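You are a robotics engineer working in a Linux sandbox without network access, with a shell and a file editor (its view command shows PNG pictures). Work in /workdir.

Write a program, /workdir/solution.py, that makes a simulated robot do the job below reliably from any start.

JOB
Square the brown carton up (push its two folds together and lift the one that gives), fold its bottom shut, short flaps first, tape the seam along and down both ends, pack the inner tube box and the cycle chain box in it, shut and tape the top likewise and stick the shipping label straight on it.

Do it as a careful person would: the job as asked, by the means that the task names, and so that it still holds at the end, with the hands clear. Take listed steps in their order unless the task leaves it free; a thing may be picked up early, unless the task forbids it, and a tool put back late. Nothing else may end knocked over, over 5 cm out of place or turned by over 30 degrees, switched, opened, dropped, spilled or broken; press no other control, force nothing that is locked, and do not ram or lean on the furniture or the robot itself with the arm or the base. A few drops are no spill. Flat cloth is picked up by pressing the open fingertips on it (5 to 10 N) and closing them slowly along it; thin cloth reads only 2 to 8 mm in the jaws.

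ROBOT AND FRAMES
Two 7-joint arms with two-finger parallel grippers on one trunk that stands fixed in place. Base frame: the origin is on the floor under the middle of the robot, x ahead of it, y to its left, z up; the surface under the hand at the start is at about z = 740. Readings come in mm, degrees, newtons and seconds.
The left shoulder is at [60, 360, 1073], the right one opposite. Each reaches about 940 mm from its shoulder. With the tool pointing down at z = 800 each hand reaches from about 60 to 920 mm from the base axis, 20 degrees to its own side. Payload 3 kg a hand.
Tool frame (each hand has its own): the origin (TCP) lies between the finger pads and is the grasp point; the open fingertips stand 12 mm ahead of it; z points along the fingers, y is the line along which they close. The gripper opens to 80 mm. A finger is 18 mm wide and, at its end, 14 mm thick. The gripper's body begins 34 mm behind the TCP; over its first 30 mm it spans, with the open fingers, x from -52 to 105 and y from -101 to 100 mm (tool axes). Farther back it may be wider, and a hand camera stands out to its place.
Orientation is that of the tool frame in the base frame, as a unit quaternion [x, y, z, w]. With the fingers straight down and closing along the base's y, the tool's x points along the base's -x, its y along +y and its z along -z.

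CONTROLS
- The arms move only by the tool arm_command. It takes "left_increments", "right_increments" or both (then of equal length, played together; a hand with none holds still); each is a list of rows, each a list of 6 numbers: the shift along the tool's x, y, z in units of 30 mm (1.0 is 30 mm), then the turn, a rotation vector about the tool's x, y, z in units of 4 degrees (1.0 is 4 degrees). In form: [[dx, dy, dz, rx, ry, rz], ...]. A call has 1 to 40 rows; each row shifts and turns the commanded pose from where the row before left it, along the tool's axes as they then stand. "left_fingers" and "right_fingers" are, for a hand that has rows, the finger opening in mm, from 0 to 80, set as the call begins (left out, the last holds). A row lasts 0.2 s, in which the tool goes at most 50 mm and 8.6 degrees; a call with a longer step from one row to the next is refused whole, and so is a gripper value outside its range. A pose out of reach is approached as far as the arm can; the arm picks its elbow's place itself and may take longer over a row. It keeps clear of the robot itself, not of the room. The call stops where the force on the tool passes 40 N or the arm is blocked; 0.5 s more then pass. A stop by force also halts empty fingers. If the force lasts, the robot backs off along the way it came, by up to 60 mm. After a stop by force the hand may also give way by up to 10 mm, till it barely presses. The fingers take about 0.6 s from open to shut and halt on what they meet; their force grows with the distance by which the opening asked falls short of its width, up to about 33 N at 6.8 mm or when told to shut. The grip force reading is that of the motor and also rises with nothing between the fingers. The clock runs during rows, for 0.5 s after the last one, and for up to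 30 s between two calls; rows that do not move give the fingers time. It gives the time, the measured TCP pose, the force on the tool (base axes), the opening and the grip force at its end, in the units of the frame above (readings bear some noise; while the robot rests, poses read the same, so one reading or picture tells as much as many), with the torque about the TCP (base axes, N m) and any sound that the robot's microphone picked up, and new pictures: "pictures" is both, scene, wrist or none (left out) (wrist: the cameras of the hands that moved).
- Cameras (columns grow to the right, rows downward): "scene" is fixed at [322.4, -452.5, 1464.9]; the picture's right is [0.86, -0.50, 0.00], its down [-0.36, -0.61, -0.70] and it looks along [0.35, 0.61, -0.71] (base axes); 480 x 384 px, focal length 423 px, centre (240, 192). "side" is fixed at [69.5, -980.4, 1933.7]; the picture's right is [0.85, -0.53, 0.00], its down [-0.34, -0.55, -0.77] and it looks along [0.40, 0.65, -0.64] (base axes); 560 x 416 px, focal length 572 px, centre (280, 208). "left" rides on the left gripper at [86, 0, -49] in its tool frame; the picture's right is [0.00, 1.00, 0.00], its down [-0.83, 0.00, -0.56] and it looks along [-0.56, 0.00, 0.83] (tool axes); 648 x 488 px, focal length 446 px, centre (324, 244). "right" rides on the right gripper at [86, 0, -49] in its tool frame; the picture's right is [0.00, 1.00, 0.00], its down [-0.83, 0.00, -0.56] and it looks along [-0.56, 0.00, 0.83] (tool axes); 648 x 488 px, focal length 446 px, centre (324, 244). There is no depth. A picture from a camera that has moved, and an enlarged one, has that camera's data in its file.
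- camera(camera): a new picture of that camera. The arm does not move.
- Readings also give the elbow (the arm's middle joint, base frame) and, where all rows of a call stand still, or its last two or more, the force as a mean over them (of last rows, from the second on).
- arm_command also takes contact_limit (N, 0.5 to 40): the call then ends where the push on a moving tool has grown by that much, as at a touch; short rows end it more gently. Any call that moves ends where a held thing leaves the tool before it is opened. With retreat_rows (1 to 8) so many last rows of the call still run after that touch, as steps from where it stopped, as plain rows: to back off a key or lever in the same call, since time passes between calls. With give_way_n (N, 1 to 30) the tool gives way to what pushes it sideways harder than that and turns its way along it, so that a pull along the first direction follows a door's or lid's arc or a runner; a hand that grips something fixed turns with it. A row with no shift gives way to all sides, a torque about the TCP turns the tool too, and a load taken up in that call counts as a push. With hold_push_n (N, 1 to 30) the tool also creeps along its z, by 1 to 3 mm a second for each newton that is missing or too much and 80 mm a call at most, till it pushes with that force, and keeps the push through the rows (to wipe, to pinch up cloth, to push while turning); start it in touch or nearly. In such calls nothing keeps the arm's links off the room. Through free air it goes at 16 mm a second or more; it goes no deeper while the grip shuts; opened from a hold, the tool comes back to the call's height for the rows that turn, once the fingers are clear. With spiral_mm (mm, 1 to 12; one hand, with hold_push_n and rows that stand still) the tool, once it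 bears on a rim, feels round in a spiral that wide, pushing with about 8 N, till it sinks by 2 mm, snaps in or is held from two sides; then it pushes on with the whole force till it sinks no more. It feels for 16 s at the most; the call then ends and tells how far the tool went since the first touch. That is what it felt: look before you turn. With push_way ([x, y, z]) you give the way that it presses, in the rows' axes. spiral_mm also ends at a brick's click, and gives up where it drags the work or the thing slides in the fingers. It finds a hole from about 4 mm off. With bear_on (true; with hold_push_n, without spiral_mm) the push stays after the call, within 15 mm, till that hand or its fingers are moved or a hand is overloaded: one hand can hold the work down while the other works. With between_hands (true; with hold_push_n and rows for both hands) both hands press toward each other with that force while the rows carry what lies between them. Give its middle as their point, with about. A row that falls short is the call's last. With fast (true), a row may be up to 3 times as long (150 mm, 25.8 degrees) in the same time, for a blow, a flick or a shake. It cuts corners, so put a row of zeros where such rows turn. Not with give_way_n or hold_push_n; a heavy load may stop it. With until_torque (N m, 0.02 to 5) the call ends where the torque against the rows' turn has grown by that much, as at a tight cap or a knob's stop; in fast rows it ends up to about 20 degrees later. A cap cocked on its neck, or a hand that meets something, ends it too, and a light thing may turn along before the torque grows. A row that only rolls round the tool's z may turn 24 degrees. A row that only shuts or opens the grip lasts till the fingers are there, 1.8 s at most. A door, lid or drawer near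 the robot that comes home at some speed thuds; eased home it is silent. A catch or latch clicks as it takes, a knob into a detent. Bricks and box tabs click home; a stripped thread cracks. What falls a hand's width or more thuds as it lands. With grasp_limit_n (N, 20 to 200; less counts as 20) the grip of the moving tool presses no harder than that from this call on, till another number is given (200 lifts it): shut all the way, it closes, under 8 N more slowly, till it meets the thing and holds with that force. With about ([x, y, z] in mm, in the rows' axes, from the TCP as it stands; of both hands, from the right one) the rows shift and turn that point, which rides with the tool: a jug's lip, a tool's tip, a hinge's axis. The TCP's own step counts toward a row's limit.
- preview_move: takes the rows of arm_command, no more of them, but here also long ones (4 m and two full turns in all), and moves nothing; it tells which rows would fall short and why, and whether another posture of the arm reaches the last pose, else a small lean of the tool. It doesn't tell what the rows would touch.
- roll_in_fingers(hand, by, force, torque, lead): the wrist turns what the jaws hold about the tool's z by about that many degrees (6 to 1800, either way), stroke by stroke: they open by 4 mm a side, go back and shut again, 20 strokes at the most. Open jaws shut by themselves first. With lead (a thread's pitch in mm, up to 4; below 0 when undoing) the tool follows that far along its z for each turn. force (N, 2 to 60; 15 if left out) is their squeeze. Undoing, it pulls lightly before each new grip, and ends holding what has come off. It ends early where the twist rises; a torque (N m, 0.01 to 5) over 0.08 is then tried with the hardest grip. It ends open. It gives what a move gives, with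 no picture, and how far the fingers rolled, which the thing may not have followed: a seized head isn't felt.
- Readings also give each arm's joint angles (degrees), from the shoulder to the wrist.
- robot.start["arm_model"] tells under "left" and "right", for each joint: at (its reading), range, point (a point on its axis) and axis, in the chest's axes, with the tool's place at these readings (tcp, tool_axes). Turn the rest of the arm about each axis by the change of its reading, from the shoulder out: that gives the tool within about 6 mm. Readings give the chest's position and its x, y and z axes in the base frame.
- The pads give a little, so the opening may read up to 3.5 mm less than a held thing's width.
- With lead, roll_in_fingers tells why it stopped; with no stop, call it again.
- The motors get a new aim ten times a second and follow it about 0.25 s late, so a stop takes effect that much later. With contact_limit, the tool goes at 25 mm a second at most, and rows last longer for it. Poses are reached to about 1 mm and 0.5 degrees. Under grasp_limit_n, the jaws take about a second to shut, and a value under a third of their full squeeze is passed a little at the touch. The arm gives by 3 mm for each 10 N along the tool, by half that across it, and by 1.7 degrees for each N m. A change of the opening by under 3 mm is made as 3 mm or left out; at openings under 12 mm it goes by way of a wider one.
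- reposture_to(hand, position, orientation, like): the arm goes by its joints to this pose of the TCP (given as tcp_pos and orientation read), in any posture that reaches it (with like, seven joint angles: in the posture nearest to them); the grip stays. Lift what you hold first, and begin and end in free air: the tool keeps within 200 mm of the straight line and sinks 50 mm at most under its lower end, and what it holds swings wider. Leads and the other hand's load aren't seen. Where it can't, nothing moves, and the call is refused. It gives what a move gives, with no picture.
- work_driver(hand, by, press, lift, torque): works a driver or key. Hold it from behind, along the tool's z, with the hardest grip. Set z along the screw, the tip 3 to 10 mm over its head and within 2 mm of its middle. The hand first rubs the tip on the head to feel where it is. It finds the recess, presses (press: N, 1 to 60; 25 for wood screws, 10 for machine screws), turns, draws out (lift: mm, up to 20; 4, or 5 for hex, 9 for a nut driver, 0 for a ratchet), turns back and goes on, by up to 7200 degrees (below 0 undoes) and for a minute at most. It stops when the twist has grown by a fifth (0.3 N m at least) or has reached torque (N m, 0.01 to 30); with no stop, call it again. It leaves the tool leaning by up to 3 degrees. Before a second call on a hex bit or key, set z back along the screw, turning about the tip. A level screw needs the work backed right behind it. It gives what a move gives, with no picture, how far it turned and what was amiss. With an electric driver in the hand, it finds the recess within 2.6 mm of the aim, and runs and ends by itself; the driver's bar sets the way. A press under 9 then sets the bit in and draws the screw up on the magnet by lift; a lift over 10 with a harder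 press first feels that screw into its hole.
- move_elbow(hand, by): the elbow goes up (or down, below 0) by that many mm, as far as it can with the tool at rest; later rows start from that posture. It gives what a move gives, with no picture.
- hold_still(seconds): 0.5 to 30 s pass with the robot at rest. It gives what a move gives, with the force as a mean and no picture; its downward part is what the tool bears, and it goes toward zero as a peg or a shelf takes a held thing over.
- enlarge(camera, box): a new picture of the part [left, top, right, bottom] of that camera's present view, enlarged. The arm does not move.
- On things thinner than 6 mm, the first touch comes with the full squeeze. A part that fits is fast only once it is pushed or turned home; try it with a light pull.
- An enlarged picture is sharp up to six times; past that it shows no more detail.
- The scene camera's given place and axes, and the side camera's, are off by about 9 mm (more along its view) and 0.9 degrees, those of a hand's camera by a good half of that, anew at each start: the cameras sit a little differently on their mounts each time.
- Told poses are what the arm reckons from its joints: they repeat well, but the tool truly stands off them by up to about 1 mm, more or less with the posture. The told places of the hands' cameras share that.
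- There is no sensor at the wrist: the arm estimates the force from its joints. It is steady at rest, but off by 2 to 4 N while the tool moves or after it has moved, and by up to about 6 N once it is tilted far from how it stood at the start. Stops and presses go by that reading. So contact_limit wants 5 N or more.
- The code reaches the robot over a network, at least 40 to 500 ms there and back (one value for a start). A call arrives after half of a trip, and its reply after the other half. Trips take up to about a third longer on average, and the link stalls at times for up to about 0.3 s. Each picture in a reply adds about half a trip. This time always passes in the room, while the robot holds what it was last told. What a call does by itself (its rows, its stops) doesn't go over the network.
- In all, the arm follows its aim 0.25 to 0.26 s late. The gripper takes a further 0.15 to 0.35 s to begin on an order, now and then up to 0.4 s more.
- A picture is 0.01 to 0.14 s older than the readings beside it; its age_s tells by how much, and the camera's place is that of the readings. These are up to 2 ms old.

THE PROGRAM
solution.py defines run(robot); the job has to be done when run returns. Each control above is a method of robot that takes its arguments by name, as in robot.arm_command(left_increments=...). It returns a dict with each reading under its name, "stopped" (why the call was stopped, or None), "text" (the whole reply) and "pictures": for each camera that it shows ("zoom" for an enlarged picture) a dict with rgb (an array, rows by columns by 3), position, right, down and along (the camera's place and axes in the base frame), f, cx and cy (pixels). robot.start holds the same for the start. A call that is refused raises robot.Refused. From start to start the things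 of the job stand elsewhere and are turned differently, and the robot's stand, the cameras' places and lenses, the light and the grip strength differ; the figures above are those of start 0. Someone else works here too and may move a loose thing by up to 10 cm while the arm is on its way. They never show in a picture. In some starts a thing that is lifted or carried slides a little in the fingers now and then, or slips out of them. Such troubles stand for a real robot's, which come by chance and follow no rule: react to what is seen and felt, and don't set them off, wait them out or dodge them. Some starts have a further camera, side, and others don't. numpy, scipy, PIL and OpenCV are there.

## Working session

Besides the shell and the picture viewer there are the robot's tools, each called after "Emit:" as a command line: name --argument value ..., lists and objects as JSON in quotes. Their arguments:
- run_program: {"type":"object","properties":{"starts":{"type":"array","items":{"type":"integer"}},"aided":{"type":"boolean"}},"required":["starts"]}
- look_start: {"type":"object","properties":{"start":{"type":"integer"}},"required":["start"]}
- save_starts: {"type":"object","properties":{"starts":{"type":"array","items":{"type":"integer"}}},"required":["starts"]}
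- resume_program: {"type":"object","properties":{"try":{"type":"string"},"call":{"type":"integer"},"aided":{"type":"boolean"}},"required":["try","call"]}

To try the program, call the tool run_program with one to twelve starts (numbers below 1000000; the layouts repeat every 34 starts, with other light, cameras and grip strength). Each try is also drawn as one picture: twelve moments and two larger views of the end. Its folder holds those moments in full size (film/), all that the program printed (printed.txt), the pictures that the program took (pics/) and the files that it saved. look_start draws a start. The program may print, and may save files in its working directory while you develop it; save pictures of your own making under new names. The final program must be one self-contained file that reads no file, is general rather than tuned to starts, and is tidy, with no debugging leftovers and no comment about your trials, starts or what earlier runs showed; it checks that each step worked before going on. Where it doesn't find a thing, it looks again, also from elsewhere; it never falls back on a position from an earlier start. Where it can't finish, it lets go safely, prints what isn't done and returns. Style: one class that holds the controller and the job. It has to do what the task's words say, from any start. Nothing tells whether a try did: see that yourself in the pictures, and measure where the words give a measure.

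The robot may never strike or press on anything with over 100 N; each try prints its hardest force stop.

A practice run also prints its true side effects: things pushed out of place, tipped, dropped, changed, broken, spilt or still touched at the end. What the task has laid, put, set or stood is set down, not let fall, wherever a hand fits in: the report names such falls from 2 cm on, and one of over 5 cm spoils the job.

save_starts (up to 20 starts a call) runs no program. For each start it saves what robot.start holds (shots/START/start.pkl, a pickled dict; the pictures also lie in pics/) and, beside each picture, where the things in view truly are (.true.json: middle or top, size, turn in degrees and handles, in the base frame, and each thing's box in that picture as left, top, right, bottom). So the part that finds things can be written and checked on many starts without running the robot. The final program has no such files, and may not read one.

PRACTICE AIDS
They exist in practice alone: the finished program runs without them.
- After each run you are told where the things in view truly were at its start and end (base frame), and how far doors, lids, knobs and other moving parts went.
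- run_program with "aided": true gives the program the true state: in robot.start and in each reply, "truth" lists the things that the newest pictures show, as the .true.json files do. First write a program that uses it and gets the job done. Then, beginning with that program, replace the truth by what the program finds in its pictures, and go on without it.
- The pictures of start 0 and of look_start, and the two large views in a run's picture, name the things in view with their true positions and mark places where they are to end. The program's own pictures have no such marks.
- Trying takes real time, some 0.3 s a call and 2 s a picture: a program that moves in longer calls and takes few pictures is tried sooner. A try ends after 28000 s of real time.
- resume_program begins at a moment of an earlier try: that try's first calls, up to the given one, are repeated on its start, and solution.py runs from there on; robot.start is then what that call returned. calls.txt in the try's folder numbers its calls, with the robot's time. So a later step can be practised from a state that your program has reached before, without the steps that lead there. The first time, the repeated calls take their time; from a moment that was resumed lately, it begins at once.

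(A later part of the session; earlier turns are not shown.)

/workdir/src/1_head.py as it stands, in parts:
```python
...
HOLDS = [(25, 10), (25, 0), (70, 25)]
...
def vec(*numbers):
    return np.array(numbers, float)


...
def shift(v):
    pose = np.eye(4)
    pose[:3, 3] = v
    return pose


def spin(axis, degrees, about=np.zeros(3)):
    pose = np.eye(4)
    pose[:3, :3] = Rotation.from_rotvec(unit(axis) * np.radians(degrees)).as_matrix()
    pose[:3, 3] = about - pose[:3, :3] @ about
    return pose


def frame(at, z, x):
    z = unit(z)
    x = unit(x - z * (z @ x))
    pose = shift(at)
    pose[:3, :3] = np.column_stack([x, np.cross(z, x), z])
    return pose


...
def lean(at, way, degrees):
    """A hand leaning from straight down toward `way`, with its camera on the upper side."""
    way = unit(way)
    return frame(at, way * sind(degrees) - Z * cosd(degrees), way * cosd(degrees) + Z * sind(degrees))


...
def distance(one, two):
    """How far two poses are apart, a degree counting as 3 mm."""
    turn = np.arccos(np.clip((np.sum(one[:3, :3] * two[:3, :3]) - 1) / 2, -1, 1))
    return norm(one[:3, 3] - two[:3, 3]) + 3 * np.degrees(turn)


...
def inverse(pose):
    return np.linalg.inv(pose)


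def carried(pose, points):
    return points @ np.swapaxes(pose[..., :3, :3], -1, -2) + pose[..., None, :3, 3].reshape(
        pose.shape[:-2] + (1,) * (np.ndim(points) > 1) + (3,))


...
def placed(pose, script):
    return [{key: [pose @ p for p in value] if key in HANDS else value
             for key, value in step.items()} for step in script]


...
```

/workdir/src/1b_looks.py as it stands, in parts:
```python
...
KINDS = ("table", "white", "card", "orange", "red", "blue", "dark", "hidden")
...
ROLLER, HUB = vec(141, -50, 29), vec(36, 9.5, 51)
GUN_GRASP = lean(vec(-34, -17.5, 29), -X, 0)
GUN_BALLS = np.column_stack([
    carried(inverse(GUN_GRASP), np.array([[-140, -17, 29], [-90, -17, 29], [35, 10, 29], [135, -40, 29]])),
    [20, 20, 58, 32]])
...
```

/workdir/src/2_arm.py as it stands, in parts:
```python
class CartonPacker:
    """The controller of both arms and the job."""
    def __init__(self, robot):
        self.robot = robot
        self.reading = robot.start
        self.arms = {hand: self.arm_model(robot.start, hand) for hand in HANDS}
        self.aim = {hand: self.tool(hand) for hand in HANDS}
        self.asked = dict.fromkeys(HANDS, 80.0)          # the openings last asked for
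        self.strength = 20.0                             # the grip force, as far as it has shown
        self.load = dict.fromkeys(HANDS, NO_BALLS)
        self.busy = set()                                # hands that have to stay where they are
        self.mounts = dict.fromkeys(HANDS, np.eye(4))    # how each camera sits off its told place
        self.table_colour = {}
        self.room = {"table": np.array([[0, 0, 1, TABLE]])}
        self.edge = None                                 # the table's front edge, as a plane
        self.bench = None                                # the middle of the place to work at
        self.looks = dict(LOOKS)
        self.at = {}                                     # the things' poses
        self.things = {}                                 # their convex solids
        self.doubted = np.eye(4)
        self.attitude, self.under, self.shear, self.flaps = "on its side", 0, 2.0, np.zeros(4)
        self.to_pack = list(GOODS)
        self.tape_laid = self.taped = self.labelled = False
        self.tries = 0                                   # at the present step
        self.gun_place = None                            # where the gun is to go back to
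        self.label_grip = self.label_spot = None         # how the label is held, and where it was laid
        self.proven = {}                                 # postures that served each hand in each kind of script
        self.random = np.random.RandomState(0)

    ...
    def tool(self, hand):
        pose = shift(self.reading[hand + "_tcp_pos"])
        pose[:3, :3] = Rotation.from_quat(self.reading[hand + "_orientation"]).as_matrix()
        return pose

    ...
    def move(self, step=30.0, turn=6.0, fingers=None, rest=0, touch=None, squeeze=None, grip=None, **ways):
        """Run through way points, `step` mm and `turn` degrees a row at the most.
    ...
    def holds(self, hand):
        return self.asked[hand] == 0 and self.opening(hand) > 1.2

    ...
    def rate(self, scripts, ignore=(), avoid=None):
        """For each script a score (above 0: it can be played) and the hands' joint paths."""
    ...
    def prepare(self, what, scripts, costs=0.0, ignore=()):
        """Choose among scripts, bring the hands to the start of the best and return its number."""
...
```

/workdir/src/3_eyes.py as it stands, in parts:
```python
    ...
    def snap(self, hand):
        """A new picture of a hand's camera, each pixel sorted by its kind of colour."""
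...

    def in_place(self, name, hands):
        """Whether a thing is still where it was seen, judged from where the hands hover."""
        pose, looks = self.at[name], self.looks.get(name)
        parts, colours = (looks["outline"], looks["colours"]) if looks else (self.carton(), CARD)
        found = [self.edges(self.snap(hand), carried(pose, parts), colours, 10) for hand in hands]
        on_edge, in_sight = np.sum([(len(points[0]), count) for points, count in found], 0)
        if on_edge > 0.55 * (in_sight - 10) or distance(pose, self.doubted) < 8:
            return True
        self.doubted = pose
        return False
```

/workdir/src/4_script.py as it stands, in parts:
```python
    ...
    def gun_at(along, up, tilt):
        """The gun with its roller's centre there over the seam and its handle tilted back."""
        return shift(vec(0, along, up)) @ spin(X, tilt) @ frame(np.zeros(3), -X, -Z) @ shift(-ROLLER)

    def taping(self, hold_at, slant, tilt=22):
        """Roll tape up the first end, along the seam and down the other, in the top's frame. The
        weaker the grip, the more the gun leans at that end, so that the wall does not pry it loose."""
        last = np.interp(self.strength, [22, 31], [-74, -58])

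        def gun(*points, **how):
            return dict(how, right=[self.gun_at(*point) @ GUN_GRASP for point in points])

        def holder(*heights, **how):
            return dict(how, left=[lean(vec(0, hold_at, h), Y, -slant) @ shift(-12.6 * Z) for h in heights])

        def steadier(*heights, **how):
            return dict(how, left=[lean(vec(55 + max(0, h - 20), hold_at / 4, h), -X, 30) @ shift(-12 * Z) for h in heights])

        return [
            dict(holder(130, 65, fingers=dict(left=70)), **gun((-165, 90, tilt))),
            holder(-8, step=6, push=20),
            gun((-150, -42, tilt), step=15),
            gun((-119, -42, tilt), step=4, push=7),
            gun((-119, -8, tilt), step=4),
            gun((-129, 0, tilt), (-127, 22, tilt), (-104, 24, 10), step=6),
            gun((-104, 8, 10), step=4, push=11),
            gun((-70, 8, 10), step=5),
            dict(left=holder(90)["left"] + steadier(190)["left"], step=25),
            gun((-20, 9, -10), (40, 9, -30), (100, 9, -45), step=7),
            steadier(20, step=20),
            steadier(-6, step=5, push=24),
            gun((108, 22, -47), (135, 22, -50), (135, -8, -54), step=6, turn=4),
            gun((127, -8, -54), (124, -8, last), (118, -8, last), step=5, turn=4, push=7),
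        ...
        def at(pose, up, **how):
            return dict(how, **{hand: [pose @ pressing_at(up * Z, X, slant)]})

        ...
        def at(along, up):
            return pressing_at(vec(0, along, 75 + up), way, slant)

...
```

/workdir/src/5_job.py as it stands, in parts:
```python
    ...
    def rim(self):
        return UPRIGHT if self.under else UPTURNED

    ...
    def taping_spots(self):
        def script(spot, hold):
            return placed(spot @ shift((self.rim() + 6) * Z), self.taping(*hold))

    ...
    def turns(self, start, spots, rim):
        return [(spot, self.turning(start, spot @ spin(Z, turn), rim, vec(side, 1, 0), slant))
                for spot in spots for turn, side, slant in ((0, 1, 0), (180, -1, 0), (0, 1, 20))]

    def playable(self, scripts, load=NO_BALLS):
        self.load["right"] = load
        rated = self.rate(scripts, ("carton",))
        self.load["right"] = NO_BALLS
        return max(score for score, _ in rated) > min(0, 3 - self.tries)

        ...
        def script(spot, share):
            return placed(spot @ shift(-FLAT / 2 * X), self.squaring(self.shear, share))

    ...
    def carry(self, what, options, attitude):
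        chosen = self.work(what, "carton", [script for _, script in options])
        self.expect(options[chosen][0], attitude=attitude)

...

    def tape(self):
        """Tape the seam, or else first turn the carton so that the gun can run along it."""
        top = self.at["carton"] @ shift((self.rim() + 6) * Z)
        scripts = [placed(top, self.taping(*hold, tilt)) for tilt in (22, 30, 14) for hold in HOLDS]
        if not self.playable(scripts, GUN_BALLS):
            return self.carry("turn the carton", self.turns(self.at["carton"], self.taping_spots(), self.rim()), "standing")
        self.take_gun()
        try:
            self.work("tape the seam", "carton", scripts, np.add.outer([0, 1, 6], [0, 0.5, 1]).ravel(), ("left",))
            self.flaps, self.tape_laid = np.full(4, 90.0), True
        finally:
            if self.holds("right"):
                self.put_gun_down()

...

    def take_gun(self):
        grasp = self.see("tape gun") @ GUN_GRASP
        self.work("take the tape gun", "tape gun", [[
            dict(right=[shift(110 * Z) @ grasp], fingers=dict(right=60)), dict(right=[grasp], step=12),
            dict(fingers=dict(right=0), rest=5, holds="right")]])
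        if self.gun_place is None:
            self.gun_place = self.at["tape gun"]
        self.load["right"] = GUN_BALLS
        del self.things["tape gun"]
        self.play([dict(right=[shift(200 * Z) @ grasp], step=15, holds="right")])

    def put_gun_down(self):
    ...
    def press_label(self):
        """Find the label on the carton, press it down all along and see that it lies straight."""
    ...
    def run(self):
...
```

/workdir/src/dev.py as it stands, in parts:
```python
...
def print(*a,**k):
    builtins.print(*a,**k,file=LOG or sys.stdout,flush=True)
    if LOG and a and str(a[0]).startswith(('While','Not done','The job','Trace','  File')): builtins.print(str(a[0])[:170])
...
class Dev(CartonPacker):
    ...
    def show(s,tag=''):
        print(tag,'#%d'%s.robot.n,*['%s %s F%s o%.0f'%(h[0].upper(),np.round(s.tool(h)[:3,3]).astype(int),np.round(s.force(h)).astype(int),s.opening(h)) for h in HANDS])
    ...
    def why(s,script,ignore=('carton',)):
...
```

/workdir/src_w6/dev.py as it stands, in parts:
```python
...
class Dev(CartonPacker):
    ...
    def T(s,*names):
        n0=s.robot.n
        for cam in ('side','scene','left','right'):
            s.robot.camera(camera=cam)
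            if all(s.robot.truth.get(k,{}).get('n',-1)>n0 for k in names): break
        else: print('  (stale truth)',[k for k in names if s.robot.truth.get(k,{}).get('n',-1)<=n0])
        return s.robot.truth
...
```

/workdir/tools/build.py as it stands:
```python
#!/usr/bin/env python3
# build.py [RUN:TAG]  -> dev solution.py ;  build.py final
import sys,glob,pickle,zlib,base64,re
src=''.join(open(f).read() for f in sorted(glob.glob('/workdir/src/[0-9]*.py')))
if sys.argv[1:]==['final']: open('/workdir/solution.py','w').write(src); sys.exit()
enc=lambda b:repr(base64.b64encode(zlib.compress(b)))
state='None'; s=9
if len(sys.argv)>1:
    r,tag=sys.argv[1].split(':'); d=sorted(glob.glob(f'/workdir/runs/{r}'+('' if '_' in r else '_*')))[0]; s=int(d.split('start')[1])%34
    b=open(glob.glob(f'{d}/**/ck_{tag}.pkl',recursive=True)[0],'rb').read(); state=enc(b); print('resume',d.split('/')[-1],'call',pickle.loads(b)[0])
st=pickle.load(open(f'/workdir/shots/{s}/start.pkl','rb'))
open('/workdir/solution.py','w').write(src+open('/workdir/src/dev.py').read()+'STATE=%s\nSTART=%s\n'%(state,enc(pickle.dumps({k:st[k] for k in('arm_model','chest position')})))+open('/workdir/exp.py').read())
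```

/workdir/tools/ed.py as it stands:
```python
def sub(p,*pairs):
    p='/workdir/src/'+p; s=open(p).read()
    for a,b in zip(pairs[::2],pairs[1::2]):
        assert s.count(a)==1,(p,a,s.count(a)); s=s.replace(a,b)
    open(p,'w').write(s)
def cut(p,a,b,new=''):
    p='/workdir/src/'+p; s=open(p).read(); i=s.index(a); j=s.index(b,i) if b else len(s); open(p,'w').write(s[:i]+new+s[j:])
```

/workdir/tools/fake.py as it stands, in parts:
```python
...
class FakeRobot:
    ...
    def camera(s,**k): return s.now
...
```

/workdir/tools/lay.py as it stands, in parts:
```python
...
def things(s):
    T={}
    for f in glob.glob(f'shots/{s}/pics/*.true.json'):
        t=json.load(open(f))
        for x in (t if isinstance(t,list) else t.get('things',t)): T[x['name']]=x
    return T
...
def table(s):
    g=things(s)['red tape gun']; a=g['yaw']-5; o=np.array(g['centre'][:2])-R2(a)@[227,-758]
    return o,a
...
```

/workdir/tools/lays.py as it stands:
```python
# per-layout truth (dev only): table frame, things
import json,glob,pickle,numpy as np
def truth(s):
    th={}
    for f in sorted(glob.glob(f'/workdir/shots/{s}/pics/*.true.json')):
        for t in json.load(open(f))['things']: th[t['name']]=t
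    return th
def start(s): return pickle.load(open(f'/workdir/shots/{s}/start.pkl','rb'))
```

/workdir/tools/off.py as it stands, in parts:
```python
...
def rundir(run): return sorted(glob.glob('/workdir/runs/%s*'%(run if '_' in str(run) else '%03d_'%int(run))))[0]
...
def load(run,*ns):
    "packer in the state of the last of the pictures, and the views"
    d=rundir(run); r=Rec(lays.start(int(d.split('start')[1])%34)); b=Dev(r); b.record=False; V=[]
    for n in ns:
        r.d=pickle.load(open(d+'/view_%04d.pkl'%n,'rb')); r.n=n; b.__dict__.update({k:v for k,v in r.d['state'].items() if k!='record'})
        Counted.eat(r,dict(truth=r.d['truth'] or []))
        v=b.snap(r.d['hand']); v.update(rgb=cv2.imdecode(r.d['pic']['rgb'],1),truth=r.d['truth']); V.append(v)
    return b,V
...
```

View /workdir/v/a.png

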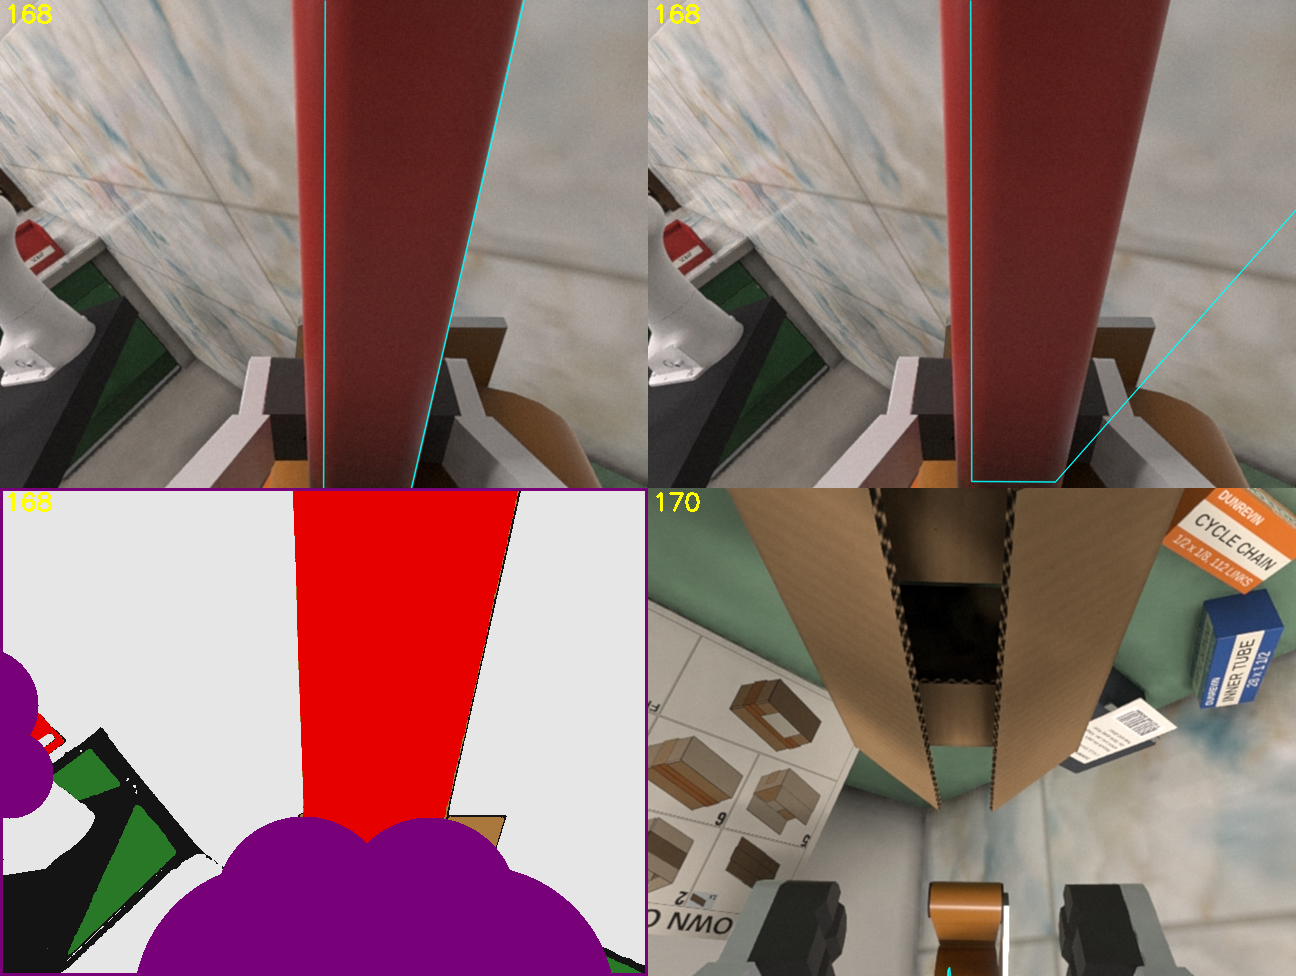

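```bash
cd /workdir && cat tools/ed.py && grep -n "GUN_BALLS\|GUN_GRASP" src/*.py tools/fake.py && cat tools/fake.py
```

```text
def sub(p,*pairs):
    p='/workdir/src/'+p; s=open(p).read()
    for a,b in zip(pairs[::2],pairs[1::2]):
        assert s.count(a)==1,(p,a,s.count(a)); s=s.replace(a,b)
    open(p,'w').write(s)
def cut(p,a,b,new=''):
    p='/workdir/src/'+p; s=open(p).read(); i=s.index(a); j=s.index(b,i) if b else len(s); open(p,'w').write(s[:i]+new+s[j:])
src/1b_looks.py:17:GUN_GRASP = lean(vec(-34, -17.5, 29), -X, 0)
src/1b_looks.py:18:GUN_BALLS = np.column_stack([
src/1b_looks.py:19:    carried(inverse(GUN_GRASP), np.array([[-140, -17, 29], [-90, -17, 29], [35, 10, 29], [135, -40, 29]])),
src/2_arm.py:92:        lever = np.cross(self.tool(hand)[:3, :3] @ carried(inverse(GUN_GRASP), ROLLER), way) / 1000
src/2_arm.py:94:        if self.load[hand] is GUN_BALLS and abs(way[2]) < 0.5:
src/2_arm.py:442:        longest = 50 if self.load[hand] is GUN_BALLS and self.strength < 31 else np.inf
src/4_script.py:188:            return dict(how, right=[self.gun_at(*point) @ GUN_GRASP for point in points])
src/5_job.py:51:        spots, self.load["right"] = np.zeros((0, 4, 4)), GUN_BALLS
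src/5_job.py:184:        if not self.playable(scripts, GUN_BALLS):
src/5_job.py:219:        grasp = self.see("tape gun") @ GUN_GRASP
src/5_job.py:225:        self.load["right"] = GUN_BALLS
src/5_job.py:230:        grasp = self.gun_place @ GUN_GRASP
src/dev.py:40:            lever=np.cross(s.tool(hand)[:3,:3]@carried(inverse(GUN_GRASP),ROLLER),way)/1000
src/dev.py:41:            if s.load[hand] is GUN_BALLS and abs(way[2])<.5: return np.subtract(before[hand+'_ft_torque'],s.reading[hand+'_ft_torque'])@lever/(lever@lever)
src/dev.py:54:            if s.load['right'] is GUN_BALLS and s.robot.truth.get('red tape gun',{}).get('n')==s.robot.n: print('(gun %s)'%(carried(inverse(s.tool('right')@inverse(GUN_GRASP)),np.array(s.robot.truth['red tape gun']['centre']))-29*Z),end='')
src/dev.py:124:    if STATE: b.__dict__.update(d); b.told=None; b.load={h:GUN_BALLS if len(v) else NO_BALLS for h,v in b.load.items()}
tools/fake.py:40:    def holds(s,h): return s.asked[h]==0 and (s.inplay or s.load[h] is GUN_BALLS)
# kinematics-only robot: fake.py layouts...  (runs the planning of the whole job with perfect outcomes)
import sys,glob,os,io,contextlib
os.environ['OMP_NUM_THREADS']=os.environ['OPENBLAS_NUM_THREADS']='1'
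sys.path.insert(0,'/workdir/tools')
import lays
exec(''.join(open(f).read() for f in sorted(glob.glob('/workdir/src/[0-9]*.py')))+open('/workdir/src/dev.py').read())
class FakeRobot:
    class Refused(Exception): pass
    def __init__(s,n): s.start=lays.start(n); s.now={k:v for k,v in s.start.items() if k!='pictures'}; s.now['text']=''; s.k=CartonPacker(s); s.n=0
    def set(s,h,q):
        T=s.k.forward(h,q)[0][0]; s.now=dict(s.now,**{h+'_tcp_pos':T[:3,3],h+'_orientation':Rotation.from_matrix(T[:3,:3]).as_quat(),h+'_joint angles':q[0]}); s.k.reading=s.now
    def arm_command(s,**kw):
        s.n+=1
        for h in HANDS:
            if h+'_increments' in kw:
                T=s.k.tool(h); q=s.k.joints(h)[None]
                for r in np.array(kw[h+'_increments']):
                    D=shift(r[:3]*30); D[:3,:3]=Rotation.from_rotvec(r[3:]*4,degrees=True).as_matrix(); T=T@D
                    if r.any(): q,e=s.k.solve(h,T,q,2); assert e[0]<3,'fell short'
                s.set(h,s.k.solve(h,T,q,4)[0]); s.now[h+'_opening']=max(3,kw.get(h+'_fingers',s.now[h+'_opening']))
        return s.now
    def reposture_to(s,hand,like,**k): s.n+=1; s.set(hand,np.array([like])); return s.now
    def hold_still(s,**k): return s.now
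    def camera(s,**k): return s.now
class Fake(Dev):
    def snap(s,hand): s.robot.n+=2; return hand
    def survey(s): s.look(s.bench,490,4)
    def follow_others(s,v): pass
    def in_place(s,*a): return True
    def push(s,*a): return np.eye(4)
    def save(s,t): pass
    def inspect_tape(s):
        top=s.at['carton']@shift((s.rim()+6)*Z); s.tape_laid=False; s.taped=True
        for end in (top,top@spin(Z,180)):
            h=s.look_at_end(end); c=carried(inverse(end)@s.tool(h),vec(86,0,-49))
            if c[1]>-160: s.log+=' [noend]'
            elif norm(c+90*Y)<300: s.log+=' [near]'
    def see_twist(s,h): s.log+='' if len(s.look(carried(s.tool(h)@inverse(s.label_grip),60*Z),380,1))>1 else ' [notwist]'
    def press_label(s): CartonPacker.press_label(s)
    def holds(s,h): return s.asked[h]==0 and (s.inplay or s.load[h] is GUN_BALLS)
    inplay=False
    def play(s,sc):
        s.inplay=True; Dev.play(s,sc); s.inplay=False; pass
    def find(s,name,views,near,*a):
        s.mark(name,near); s.log+='' if len(views)>1 or a[0]==70 else ' [1view]'; return True
    def search(s,v,m,near,*a): return near@shift(37*Y*(a[0]==70)),1
    def seen_inside(s,name): return s.packed==name and CartonPacker.seen_inside(s,name)
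    packed=None
    def work(s,what,thing,*a):
        r=CartonPacker.work(s,what,thing,*a)
        if what[:4]=='pack': s.packed=thing
        if what[:4]=='drag': s.log+=' DRAG'
        return r
    def fit(s,v,m,c,pose): return pose,(),1
    def find_carton(s,views,*a):
        P=s.at['carton']
        if s.attitude=='standing' and abs(wrap(heading(P)-40))>90: P=P@spin(Z,180)
        s.expect(P); s.log+='' if len(views)>1 else ' [1view]'
        if s.tab(P) not in s.log[-70:]: s.log+=' '+s.tab(P)
        return 1
    def next_step(s): return CartonPacker.next_step(s)
    def tab(s,P): return '(%.0f,%.0f|%.0f)'%(*(inverse(s.table)@P)[:2,3],heading(P))
    def prepare(s,what,*a,**k):
        f=io.StringIO()
        try:
            with contextlib.redirect_stdout(f): i=Dev.prepare(s,what,*a,**k)
        except RuntimeError:
            if what[:5] in('hold ','carry'): s.log+=' no-'+what[:5]; raise
            s.log+=f.getvalue().strip(); raise KeyboardInterrupt
        sc=float(f.getvalue().split('score')[-1].split()[0])
        if sc<LOW: s.log+=' %s:%.0f'%(what[:4].strip(),sc)
        return i
LOW=int(os.environ.get('LOW',99))
BASE={1:(-425,-525),3:(-425,-575),6:(-425,-525),8:(-375,-525),18:(-425,-525),23:(-425,-525),32:(-475,-525)}
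def make(n):
    T=lays.truth(n); b=Fake(FakeRobot(n)); b.log=''
    if 'red tape gun' in T: g=T['red tape gun']; F=place(*g['centre'][:2],g['yaw']-5)@shift(vec(-227,758,0))
    else: F=place(*-vec(*BASE[n]),0)
    b.table=F; big=lambda lo,hi:block(F,lo,hi)
    b.room['left']=big((-3e3,8,0),(3e3,99,3e3))[[4]]; b.room['back']=big((708,0,0),(999,1,1))[[3]]; b.edge=-big((13,0,0),(99,1,1))[3]
    L=F@shift(vec(457,-440,0))@spin(Z,-2)
    b.room['leaflet']=np.vstack([block(L@spin(Y,35),(-3,-280,0),(300,280,325))[[1,3,4]],[[0,0,1,1010]]])
    for k in ('inner tube box','cycle chain box','label','tape gun'):
        t=T.get(TRUE.get(k,k)) or dict(centre=carried(F,vec(227,-758,29)),yaw=heading(F)+5); b.mark(k,place(*t['centre'][:2],t['yaw']))
    c=T['brown carton inside']; b.expect(place(*c['top'][:2],c['yaw'])@shift(vec(75,40,0))); b.bench=b.at['carton'][:3,3]
    return b
def one(n):
    SEED=int(os.environ.get("SEED",0))
    b=make(n); b.random=np.random.RandomState(SEED); t=time.process_time(); f=io.StringIO()
    try:
        with contextlib.redirect_stdout(f): b.run()
    except KeyboardInterrupt: pass
    except Exception as e: b.log+=' !! '+''.join(traceback.format_exc().splitlines(True)[-5:])
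    return '%d #%d %.0fs%s %s'%(n,b.robot.n,time.process_time()-t,b.log,f.getvalue().strip().replace('The job is done.','OK'))
if __name__=='__main__':
    from multiprocessing import Pool
    for r in Pool(2).imap(one,[int(a) for a in sys.argv[1:]] or range(34)): builtins.print(r,flush=True)
```

```bash
cd /workdir && cp -r src /tmp/src_w12 && cat > /tmp/e.py <<'E'
import sys; sys.path.insert(0,'/workdir/tools')
from ed import *
sub('1b_looks.py','''GUN_BALLS = np.column_stack([
    carried(inverse(GUN_GRASP), np.array([[-140, -17, 29], [-90, -17, 29], [35, 10, 29], [135, -40, 29]])),
    [20, 20, 58, 32]])
''','''

def gun_balls(grip=GUN_GRASP):
    """Balls that fill the gun, in the frame of the hand that holds it."""
    centres = np.array([[-140, -17, 29], [-90, -17, 29], [35, 10, 29], [135, -40, 29]])
    return np.column_stack([carried(inverse(grip), centres), [20, 20, 58, 32]])
''')
sub('2_arm.py','carried(inverse(GUN_GRASP), ROLLER)','carried(inverse(self.gun_grip), ROLLER)',
'if self.load[hand] is GUN_BALLS and abs(way[2])','if len(self.load[hand]) and abs(way[2])',
'50 if self.load[hand] is GUN_BALLS and','50 if len(self.load[hand]) and',
'''        self.gun_place = None                            # where the gun is to go back to
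''','''        self.gun_grip, self.gun_place = GUN_GRASP, None  # how the gun is held, and where it is to go back to
''')
sub('4_script.py','''    def taping(self, hold_at, slant, tilt=22):
        """Roll tape up the first end, along the seam and down the other, in the top's frame. The
        weaker the grip, the more the gun leans at that end, so that the wall does not pry it loose."""
        last = np.interp(self.strength, [22, 31], [-74, -58])
''','''    def taping(self, hold_at, slant, steeper=0):
        """Roll tape up the first end, along the seam and down the other, in the top's frame. The
        weaker the grip, the more the gun leans at the ends, so that the walls do not pry it loose."""
        tilt = np.interp(self.strength, [22, 31], [44, 22]) + steeper
        last = np.interp(self.strength, [22, 31], [-74, -58])
''','self.gun_at(*point) @ GUN_GRASP','self.gun_at(*point) @ self.gun_grip')
sub('3_eyes.py','''    def in_place(self, name, hands):''','''    def handle_angle(self):
        """The angle of the gun's handle in the jaws: it shows the wider, the nearer it is to the camera."""
        view, rows = self.snap("right"), np.arange(180, 310, 10)
        widths = np.maximum((view["kinds"][rows] == KINDS.index("red")).sum(1), 1)
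        points = 20.5 * (np.outer(rows - view["centre"][1], Y) + view["f"] * Z) / widths[:, None]
        x, _, z = carried(inverse(self.tool("right")) @ view["camera"] @ self.mounts["right"], points).T
        return np.median(np.degrees(np.arctan2(-z, x) - np.arcsin(8 / np.maximum(np.hypot(x, z), 8))))

    def in_place(self, name, hands):''')
cut('5_job.py','    def tape(self):','    def inspect_tape','''    def tapings(self):
        top = self.at["carton"] @ shift((self.rim() + 6) * Z)
        return [placed(top, self.taping(*hold, steeper)) for steeper in (0, 8, -8) for hold in HOLDS]

    def tape(self):
        """Tape the seam, or else first turn the carton so that the gun can run along it."""
        if not self.playable(self.tapings(), gun_balls()):
            return self.carry("turn the carton", self.turns(self.at["carton"], self.taping_spots(), self.rim()), "standing")
        level = self.take_gun()
        try:
            self.play(self.aim_gun(level))
            self.flaps, self.tape_laid = np.full(4, 90.0), True
        finally:
            self.gun_grip = GUN_GRASP
            if self.holds("right"):
                self.put_gun_down()

    def aim_gun(self, level):
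        """Bring the gun to the seam, allowing for how far it has turned in the jaws; gives the script."""
        for _ in range(4):
            scripts = self.tapings()
            chosen = self.prepare("tape the seam", scripts, np.add.outer([0, 1, 6], [0, 0.5, 1]).ravel(), ("carton",))
            turned = self.handle_angle() - level
            if abs(turned) > 30:
                break
            grip = GUN_GRASP @ spin(Y, -turned)
            if distance(grip, self.gun_grip) < 5:
                if not self.in_place("carton", ["left"]):
                    raise RuntimeError("the carton is not where it was")
                return scripts[chosen]
            self.gun_grip, self.load["right"] = grip, gun_balls(grip)
        raise RuntimeError("the gun does not sit fast in the hand")

''')
sub('5_job.py','np.zeros((0, 4, 4)), GUN_BALLS','np.zeros((0, 4, 4)), gun_balls()',
'''    def take_gun(self):
''','''    def take_gun(self):
        """Lift the gun; gives its handle's angle in the jaws while it still lay on the table."""
''',
'''        self.load["right"] = GUN_BALLS
        del self.things["tape gun"]
        self.play([dict(right=[shift(200 * Z) @ grasp], step=15, holds="right")])
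''','''        self.load["right"], level = gun_balls(), self.handle_angle()
        del self.things["tape gun"]
        self.play([dict(right=[shift(200 * Z) @ grasp], step=15, holds="right")])
        return level
''')
sub('dev.py','carried(inverse(GUN_GRASP),ROLLER),way)/1000','carried(inverse(s.gun_grip),ROLLER),way)/1000','if s.load[hand] is GUN_BALLS and','if len(s.load[hand]) and',"if s.load['right'] is GUN_BALLS and s.robot","if len(s.load['right']) and hand=='left' and s.robot","inverse(s.tool('right')@inverse(GUN_GRASP))","inverse(s.tool('right')@inverse(s.gun_grip))",'GUN_BALLS if len(v)','v if len(v)',
"    def press_label(s):","    def handle_angle(s):\n        a=CartonPacker.handle_angle(s); print('(h %.1f)'%a,end=''); return a\n    def press_label(s):")
E
python3 /tmp/e.py && sed -i 's/s.load\[h\] is GUN_BALLS/len(s.load[h])>0/; s/    def save(s,t): pass/    def save(s,t): pass\n    def handle_angle(s):\n        s.k_h=getattr(s,"k_h",0)+1; return DROOP*(s.tool("right")[2,3]>800)/; s/^LOW=/DROOP=float(os.environ.get("DROOP",0))\nLOW=/; s/b=make(n); b.random/b=make(n); b.strength=float(os.environ.get("STR",20)); b.random/' tools/fake.py && sed -i "s/s.now\[h+'_opening'\]=max(3/s.now[h+'_opening']=max(3/" tools/fake.py && grep -n GUN_BALLS src/*.py tools/*.py
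cat > exp.py <<'E'
LOUD=True
def main(b):
    play=b.play
    def spy(script):
        if len(script)==1 and script[0].get('holds')=='right' and script[0].get('step')==15 and not getattr(b,'did',0):
            b.did=1; T=b.aim['right']
            b.move(fingers=dict(right=40),rest=3); b.move(right=[T@spin(Y,-17)],turn=3); b.move(fingers=dict(right=0),rest=5); b.show(); b.handle_angle()
        play(script)
    b.play=spy
    b.stop_at='label'
    b.run()
E
python3 tools/build.py 091_start95:1004
```

```text
resume 091_start95 call 1004
```

Emit:
resume_program --try "091_start95" --call 1004 --aided true

```text
start 95: the program ran to its end; ended at 2354 s after 161 calls; force stops 4, the hardest at 80 N; side effects: none; picture: runs/094_start95/film.png
truly, at the start (base frame, mm): inner tube box middle [775.0, -56.0, 764.0], turned -166.0 degrees; brown carton inside top [640.0, -344.0, 818.0], turned -127.0 degrees; cycle chain box middle [641.0, -112.0, 756.0], turned 58.0 degrees; shipping label middle [841.0, -168.0, 815.0], turned -136.0 degrees; brown carton back bottom flap middle [514.0, -437.0, 751.0], turned to 0.0 degrees (shut 90.0, open 0.0); brown carton right bottom flap middle [496.0, -467.0, 744.0], turned to -0.0 degrees (shut 90.0, open 0.0); brown carton back wall middle [581.0, -488.0, 751.0], turned to 178.0 degrees (shut 90.0, open 0.0); brown carton right wall middle [559.0, -516.0, 744.0], turned to 2.0 degrees (shut 90.0, open 0.0); brown carton front bottom flap middle [604.0, -317.0, 742.0], turned to 0.0 degrees (shut 90.0, open 0.0); brown carton left bottom flap middle [629.0, -292.0, 748.0], turned to 0.0 degrees (shut 90.0, open 0.0); red tape gun middle [367.0, -625.0, 769.0], turned -40.0 degrees; brown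 carton back top flap middle [647.0, -538.0, 751.0], turned to 0.0 degrees (shut 90.0, open 0.0); brown carton left wall middle [692.0, -340.0, 748.0], turned to 2.0 degrees (shut 90.0, open 0.0); brown carton right top flap middle [623.0, -564.0, 744.0], turned to -0.0 degrees (shut 90.0, open 0.0); brown carton front top flap middle [738.0, -419.0, 742.0], turned to 0.0 degrees (shut 90.0, open 0.0); brown carton left top flap middle [756.0, -388.0, 748.0], turned to 0.0 degrees (shut 90.0, open 0.0)
truly, at the end (base frame, mm): brown carton middle [590.0, -306.0, 787.0], turned 145.0 degrees; inner tube box middle [667.0, -262.0, 771.0], turned 53.0 degrees; cycle chain box middle [606.0, -226.0, 762.0], turned -125.0 degrees; shipping label middle [841.0, -168.0, 815.0], turned -136.0 degrees; brown carton front top flap middle [607.0, -282.0, 857.0], turned to 52.0 degrees (shut 90.0, open 0.0); brown carton back top flap middle [657.0, -203.0, 856.0], turned to 52.8 degrees (shut 90.0, open 0.0); brown carton right top flap middle [572.0, -199.0, 830.0], turned to 88.2 degrees (shut 90.0, open 0.0); brown carton left top flap middle [692.0, -285.0, 830.0], turned to 88.2 degrees (shut 90.0, open 0.0); brown carton right wall middle [540.0, -178.0, 787.0], turned to 88.5 degrees (shut 90.0, open 0.0); brown carton left wall middle [724.0, -306.0, 787.0], turned to 88.5 degrees (shut 90.0, open 0.0); brown carton back wall middle [674.0, -178.0, 787.0], turned to 91.5 degrees (shut 90.0, open 0.0); brown carton right bottom flap middle [572.0, -199.0, 745.0], turned to 89.7 degrees (shut 90.0, open 0.0); brown carton left bottom flap middle [692.0, -285.0, 745.0], turned to 89.7 degrees (shut 90.0, open 0.0); brown carton front bottom flap middle [611.0, -275.0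, 742.0], turned to 90.0 degrees (shut 90.0, open 0.0); carton leaflet middle [796.0, -650.0, 873.0], turned -142.0 degrees; brown carton back bottom flap middle [652.0, -209.0, 742.0], turned to 90.0 degrees (shut 90.0, open 0.0)
truly, parts that move: brown carton back bottom flap turns from 90 (shut) to 0 (open) degrees: 0 at the start, 0 to 90.3 on the way, 90 at the end; brown carton right bottom flap turns from 90 (shut) to 0 (open) degrees: -0 at the start, -0 to 90 on the way, 89.7 at the end; brown carton back wall turns from 90 (shut) to 0 (open) degrees: 178 at the start, 91.5 to 178 on the way, 91.5 at the end; brown carton right wall turns from 90 (shut) to 0 (open) degrees: 2 at the start, 2 to 88.5 on the way, 88.5 at the end; brown carton front bottom flap turns from 90 (shut) to 0 (open) degrees: 0 at the start, 0 to 90.3 on the way, 90 at the end; brown carton left bottom flap turns from 90 (shut) to 0 (open) degrees: 0 at the start, 0 to 90 on the way, 89.7 at the end; brown carton back top flap turns from 90 (shut) to 0 (open) degrees: 0 at the start, -1.8 to 90.3 on the way, 52.8 at the end; brown carton left wall turns from 90 (shut) to 0 (open) degrees: 2 at the start, 2 to 88.5 on the way, 88.5 at the end
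== taping the top #1004 t2043 cpu1
  turn the carton: 14/30 score 20 #1006 {104/106}{114/114}
    C q0.98 standing (634,-243|54.2) sh 92 [54 50 80 77]  err [-0.2  0.  -0.2] Ktf=53 ftf=52 lw=88 rw=88 #1025
== taping the top #1025 t2083 cpu8
  turn the carton: 12/30 score 20 #1027 {113/114}{97/97}
    C q0.97 standing (632,-242|54.4) sh 92 [55 49 84 81]  err [-0.5  0.1 -0.2] Ktf=53 ftf=52 lw=88 rw=88 #1045
== taping the top #1045 t2121 cpu16
  turn the carton: 12/30 score 20 #1047 {99/101}{107/107}
    C q0.97 standing (634,-242|56.0) sh 92 [53 49 82 79]  err [-0.9 -0.3 -0.2] Ktf=53 ftf=52 lw=88 rw=88 #1065
== taping the top #1065 t2159 cpu24
  turn the carton: 12/30 score 20 #1067 {100/106}{117/117}
    C q0.98 standing (632,-242|54.5) sh 92 [53 49 82 79]  err [ 0.1 -0.2 -0.2] Ktf=53 ftf=52 lw=88 rw=88 #1085
== taping the top #1085 t2197 cpu31
  turn the carton: 12/30 score 20 #1087 {99/100}{97/97}
    C q0.97 standing (632,-242|55.3) sh 92 [52 49 82 77]  err [-0.1 -0.2 -0.2] Ktf=53 ftf=52 lw=88 rw=88 #1105
== taping the top #1105 t2235 cpu39
  turn the carton: 12/30 score 20 #1107 {98/99}{116/116}
    C q0.95 standing (632,-241|54.9) sh 91 [52 50 80 82]  err [-0.8 -0.2 -0.2] Ktf=53 ftf=52 lw=88 rw=88 #1125
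== taping the top #1125 t2274 cpu48
  turn the carton: 12/30 score 20 #1127 {95/97}{97/97}
    C q0.93 standing (632,-242|55.2) sh 91 [53 49 80 79]  err [-0.9 -0.1 -0.2] Ktf=53 ftf=52 lw=88 rw=88 #1145
== taping the top #1145 t2313 cpu56
  turn the carton: 12/30 score 20 #1147 {96/100}{91/91}
    C q0.99 standing (632,-242|54.8) sh 91 [53 49 81 78]  err [-0.1 -0.1 -0.2] Ktf=53 ftf=52 lw=88 rw=88 #1165
== taping the top #1165 t2353 cpu64
Not done: taping the top and what follows it (it failed again and again).
```

```bash
cd /workdir && cat > /tmp/g.py <<'E'
import sys; sys.path.insert(0,'/workdir/tools')
from off import *
b,V=load('091_start95',1004); b.__dict__.update(pickle.load(open(rundir('091_start95')+'/ck_1004.pkl','rb'))[1]); b.gun_grip=GUN_GRASP
b.load['right']=gun_balls(); top=b.at['carton']@shift((b.rim()+6)*Z)
print(b.room, b.at['leaflet'])
for st in (-22,-14,-8,0,8):
    S=[placed(top,b.taping(*h,st)) for h in HOLDS]; R=b.rate(S,('carton',)); sc=[r[0] for r in R]; print(44+st,np.round(sc)); b.why(S[np.argmax(sc)])
E
python3 /tmp/g.py; grep -c . runs/091_start95/printed.txt; grep -i "force\|stop" runs/091_start95/calls.txt | head
```

```text
{'table': array([[  0.,   0.,   1., 740.]]), 'back': array([[   -0.7,     0.7,    -0. , -1198.8]]), 'left': array([[  -0.7,   -0.7,   -0. , -594.7]]), 'leaflet': array([[   0.8,    0.6,    0. ,  446.3],
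       [  -0.5,    0.6,    0.6, -318.7],
       [  -0.8,   -0.6,   -0. ,  -16.3],
       [   0. ,    0. ,    1. , 1010. ]])} [[   0.6    0.8    0.   738.1]
 [  -0.8    0.6    0.  -581.8]
 [   0.     0.     1.   740. ]
 [   0.     0.     0.     1. ]]
22 [-99. -99.   6.]
    left: | arm 19 q7 22@35/52 own 96@30 miss 0
    right: table 23@7 label 22@7 | arm 6 q4 7@38/52 own 31@38 miss 0
    pair 26 (np.int64(37), np.int64(12), np.int64(32))
30 [-99. -99.   3.]
    left: | arm 19 q7 22@37/52 own 96@32 miss 0
    right: table 21@7 label 16@7 | arm 3 q4 3@4/52 own 9@39 miss 0
    pair 20 (np.int64(2), np.int64(14), np.int64(5))
36 [-99. -99. -99.]
    left: | no posture
    right: table 20@7 label 12@7 | no posture
44 [-99. -99. -99.]
    left: | no posture
    right: table 18@7 label 5@6 | no posture
52 [-99. -99. -99.]
    left: | no posture
    right: table 13@7 label 3@6 | no posture
13
```

```bash
cd /workdir && cat > /tmp/e.py <<'E'
import sys; sys.path.insert(0,'/workdir/tools')
from ed import *
sub('4_script.py','''    def taping(self, hold_at, slant, steeper=0):
        """Roll tape up the first end, along the seam and down the other, in the top's frame. The
        weaker the grip, the more the gun leans at the ends, so that the walls do not pry it loose."""
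        tilt = np.interp(self.strength, [22, 31], [44, 22]) + steeper
''','''    def taping(self, hold_at, slant, tilt=22):
        """Press tape on up the first end, roll it along the seam and down the other, in the top's frame.
        The weaker the grip, the more the gun leans at that end, so that the wall does not pry it loose."""
''','''            gun((-119, -8, tilt), step=4),
''','''            gun((-119, -38, tilt), (-126, -34, tilt), (-126, -24, tilt), (-119, -26, tilt), step=4, rest=2),
            gun((-119, -22, tilt), (-126, -18, tilt), (-126, -8, tilt), (-119, -10, tilt), step=4, rest=2),
''')
sub('5_job.py','self.taping(*hold, steeper)) for steeper in (0, 8, -8)','self.taping(*hold, tilt)) for tilt in (22, 30, 14)')
E
python3 /tmp/e.py; python3 tools/build.py 091_start95:1004
```

```text
resume 091_start95 call 1004
```

Emit:
resume_program --try "091_start95" --call 1004 --aided true

```text
start 95: the program ran to its end; ended at 2919 s after 625 calls; force stops 0; side effects: none; picture: runs/095_start95/film.png
truly, at the start (base frame, mm): inner tube box middle [775.0, -56.0, 764.0], turned -166.0 degrees; brown carton inside top [640.0, -344.0, 818.0], turned -127.0 degrees; cycle chain box middle [641.0, -112.0, 756.0], turned 58.0 degrees; shipping label middle [841.0, -168.0, 815.0], turned -136.0 degrees; brown carton back bottom flap middle [514.0, -437.0, 751.0], turned to 0.0 degrees (shut 90.0, open 0.0); brown carton right bottom flap middle [496.0, -467.0, 744.0], turned to -0.0 degrees (shut 90.0, open 0.0); brown carton back wall middle [581.0, -488.0, 751.0], turned to 178.0 degrees (shut 90.0, open 0.0); brown carton right wall middle [559.0, -516.0, 744.0], turned to 2.0 degrees (shut 90.0, open 0.0); brown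 carton front bottom flap middle [604.0, -317.0, 742.0], turned to 0.0 degrees (shut 90.0, open 0.0); brown carton left bottom flap middle [629.0, -292.0, 748.0], turned to 0.0 degrees (shut 90.0, open 0.0); red tape gun middle [367.0, -625.0, 769.0], turned -40.0 degrees; brown carton back top flap middle [647.0, -538.0, 751.0], turned to 0.0 degrees (shut 90.0, open 0.0); brown carton left wall middle [692.0, -340.0, 748.0], turned to 2.0 degrees (shut 90.0, open 0.0); brown carton right top flap middle [623.0, -564.0, 744.0], turned to -0.0 degrees (shut 90.0, open 0.0); brown carton front top flap middle [738.0, -419.0, 742.0], turned to 0.0 degrees (shut 90.0, open 0.0); brown carton left top flap middle [756.0, -388.0, 748.0], turned to 0.0 degrees (shut 90.0, open 0.0)
truly, at the end (base frame, mm): brown carton middle [577.0, -389.0, 787.0], turned 173.0 degrees; inner tube box middle [625.0, -314.0, 771.0], turned 82.0 degrees; cycle chain box middle [554.0, -309.0, 762.0], turned -97.0 degrees; shipping label middle [841.0, -168.0, 815.0], turned -136.0 degrees; brown carton front top flap middle [581.0, -359.0, 856.0], turned to 52.1 degrees (shut 90.0, open 0.0); brown carton back top flap middle [587.0, -266.0, 856.0], turned to 53.0 degrees (shut 90.0, open 0.0); brown carton right top flap middle [511.0, -301.0, 830.0], turned to 88.7 degrees (shut 90.0, open 0.0); carton leaflet middle [796.0, -650.0, 873.0], turned -142.0 degrees; brown carton left top flap middle [657.0, -323.0, 830.0], turned to 88.7 degrees (shut 90.0, open 0.0); brown carton right wall middle [473.0, -298.0, 787.0], turned to 87.6 degrees (shut 90.0, open 0.0); red tape gun middle [364.0, -632.0, 769.0], turned -35.0 degrees; brown carton back wall middle [591.0, -235.0, 787.0],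 turned to 92.4 degrees (shut 90.0, open 0.0); brown carton left wall middle [695.0, -326.0, 787.0], turned to 87.6 degrees (shut 90.0, open 0.0); brown carton front bottom flap middle [582.0, -351.0, 742.0], turned to 90.0 degrees (shut 90.0, open 0.0)
truly, parts that move: brown carton back bottom flap turns from 90 (shut) to 0 (open) degrees: 0 at the start, 0 to 90 on the way, 90 at the end; brown carton right bottom flap turns from 90 (shut) to 0 (open) degrees: -0 at the start, -0 to -0 on the way, -0 at the end; brown carton back wall turns from 90 (shut) to 0 (open) degrees: 178 at the start, 92.4 to 178 on the way, 92.4 at the end; brown carton right wall turns from 90 (shut) to 0 (open) degrees: 2 at the start, 2 to 87.6 on the way, 87.6 at the end; brown carton front bottom flap turns from 90 (shut) to 0 (open) degrees: 0 at the start, 0 to 90 on the way, 90 at the end; brown carton left bottom flap turns from 90 (shut) to 0 (open) degrees: 0 at the start, 0 to 0 on the way, 0 at the end; brown carton back top flap turns from 90 (shut) to 0 (open) degrees: 0 at the start, 0 to 53 on the way, 53 at the end; brown carton left wall turns from 90 (shut) to 0 (open) degrees: 2 at the start, 2 to 87.6 on the way, 87.6 at the end
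2] Ktf=53 ftf=52 rw=88 #1320
== taping the top #1320 t2489 cpu16
<tape  [1.4 0.1] 0.2>  take the tape gun: 0/1 score 19 #1327 {105/107}(h 4.7)  tape the seam: 2/9 score 6 #1364 (h 20.2)  FAILED tape the seam [-99. -99. -99. -99. -99.]
    left: | no posture
    right: table 23@7 label 22@7 | arm -225 q4 -1@4/53 own -61@42 miss 20
  put the tape gun back: 0/1 score 18 #1410 {115/117}While taping the top, the arms find no way to tape the seam; looking again.

    C q0.97 standing (585,-312|82.5) sh 92 [53 50 83 82]  err [-0.9 -0.  -0.2] Ktf=53 ftf=52 rw=88 #1422
== taping the top #1422 t2624 cpu20
<tape  [ 1.8 -0.9] 0.7>  take the tape gun: 0/1 score 19 #1430 {116/118}(h 5.2)  tape the seam: 2/9 score 6 #1467 (h 20.2)  FAILED tape the seam [-99. -99. -99. -99. -99.]
    left: | no posture
    right: table 23@7 label 22@7 | arm -181 q4 -0@4/53 own -61@42 miss 17
  put the tape gun back: 0/1 score 18 #1499 {115/118}While taping the top, the arms find no way to tape the seam; looking again.

    C q0.90 standing (585,-312|82.5) sh 92 [54 50 85 82]  err [-0.8 -0.5 -0.2] Ktf=53 ftf=52 rw=88 #1511
== taping the top #1511 t2748 cpu24
<tape  [0.8 1.3] 0.4>  take the tape gun: 0/1 score 18 #1519 {119/122}(h 5.7)  tape the seam: 2/9 score 6 #1550 (h 20.3)  FAILED tape the seam [-99. -99. -99. -99. -99.]
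    left: | no posture
    right: table 23@7 label 22@7 | arm -156 q4 0@39/53 own -61@42 miss 15
  put the tape gun back: 0/1 score 18 #1582 {120/120}While taping the top, the arms find no way to tape the seam; looking again.

    C q0.98 standing (585,-312|82.3) sh 93 [52 50 84 82]  err [-0.6 -0.2 -0.2] Ktf=53 ftf=52 rw=88 #1594
== taping the top #1594 t2864 cpu28
<tape  [ 1.3 -0.7] 0.1>  take the tape gun: 0/1 score 19 #1602 {118/121}(h 5.5)   !stop #1610 L [ 502 -168 1163] F[-1  1  0] o44 R [ 328 -631  821] F[ 4  0 -1] o0
[] [ 58.9  25.9 -12.3  69.6   5.3  85.  -12.8] [  45.6  -41.  -104.5  152.6  -72.5   41.8   37.1]
While taping the top, a move fell short: stopped in row 4 (right hand): the held thing left the tool; the commanded pose is now the measured one; looking again.

    C q0.96 standing (584,-312|82.1) sh 93 [52 50 84 82]  err [-0.  -0.6 -0.2] Ktf=53 ftf=52 rw=88 #1617
== putting the tape gun back #1617 t2903 cpu30
<tape  [1.8 0.1] -0.0>
    C q0.88 standing (585,-312|82.2) sh 92 [57 49 83 79]  err [-1.3  0.1 -0.2] Ktf=53 ftf=52 lw=88 rw=88 #1629
== taping the top #1629 t2918 cpu31
Not done: taping the top and what follows it (it failed again and again).
```

```bash
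cd /workdir && cp /tmp/src_w12/1b_looks.py /tmp/src_w12/2_arm.py /tmp/src_w12/dev.py src/ && cat > /tmp/e.py <<'E'
import sys; sys.path.insert(0,'/workdir/tools')
from ed import *
sub('4_script.py','self.gun_at(*point) @ self.gun_grip','self.gun_at(*point) @ GUN_GRASP',
'''    def taping(self, hold_at''','''    def straightening(self, along, tilt, slant):
        """Hold the gun nose down over the top and push its side plate back square to the jaws."""
        gun = self.gun_at(along, 130, tilt)

        def pusher(off):
            return [lean(carried(gun, vec(105, -38, -12.5 - off)), X, -slant)]

        return [dict(left=pusher(85), right=[gun @ GUN_GRASP], fingers=dict(left=0)),
                dict(left=pusher(0), step=5), dict(left=pusher(70), step=15)]

    def taping(self, hold_at''')
cut('5_job.py','    def tapings(self):','    def inspect_tape','''    def tape(self):
        """Tape the seam, or else first turn the carton so that the gun can run along it."""
        top = self.at["carton"] @ shift((self.rim() + 6) * Z)
        scripts = [placed(top, self.taping(*hold, tilt)) for tilt in (22, 30, 14) for hold in HOLDS]
        if not self.playable(scripts, GUN_BALLS):
            return self.carry("turn the carton", self.turns(self.at["carton"], self.taping_spots(), self.rim()), "standing")
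        level = self.take_gun()
        try:
            self.play(self.aim_gun(top, scripts, level))
            self.flaps, self.tape_laid = np.full(4, 90.0), True
        finally:
            if self.holds("right"):
                self.put_gun_down()

    def aim_gun(self, top, scripts, level):
        """Bring the gun to the start of one of the scripts, sitting square in the jaws; gives that script."""
        for _ in range(4):
            chosen = self.prepare("tape the seam", scripts, np.add.outer([0, 1, 6], [0, 0.5, 1]).ravel(), ("carton",))
            turned = self.handle_angle() - level
            if turned < -3:
                break
            if turned < 2:
                if not self.in_place("carton", ["left"]):
                    raise RuntimeError("the carton is not where it was")
                return scripts[chosen]
            cures = [placed(top, self.straightening(*way)) for way in itertools.product((-40, 30), (0, -20), (45, 70))]
            self.play(cures[self.prepare("straighten the gun", cures)])
        raise RuntimeError("the gun does not sit square in the hand")

''')
sub('5_job.py','np.zeros((0, 4, 4)), gun_balls()','np.zeros((0, 4, 4)), GUN_BALLS','level = gun_balls(), self','level = GUN_BALLS, self')
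sub('dev.py',"if s.load['right'] is GUN_BALLS and s.robot","if s.load['right'] is GUN_BALLS and hand=='right' and s.robot",
"    def press_label(s):","    def handle_angle(s):\n        a=CartonPacker.handle_angle(s); print('(h %.1f)'%a,end=''); return a\n    def press_label(s):")
E
python3 /tmp/e.py; cat >> exp.py <<'E'
E
sed -i "s/b.stop_at='label'/b.stop_at='inspect'/; s/^    b.run()/    b.next_step(); b.tries=1; b.tape(); b.see_carton(); b.inspect_tape()/" exp.py; python3 tools/build.py 091_start95:1004
```

```text
resume 091_start95 call 1004
```

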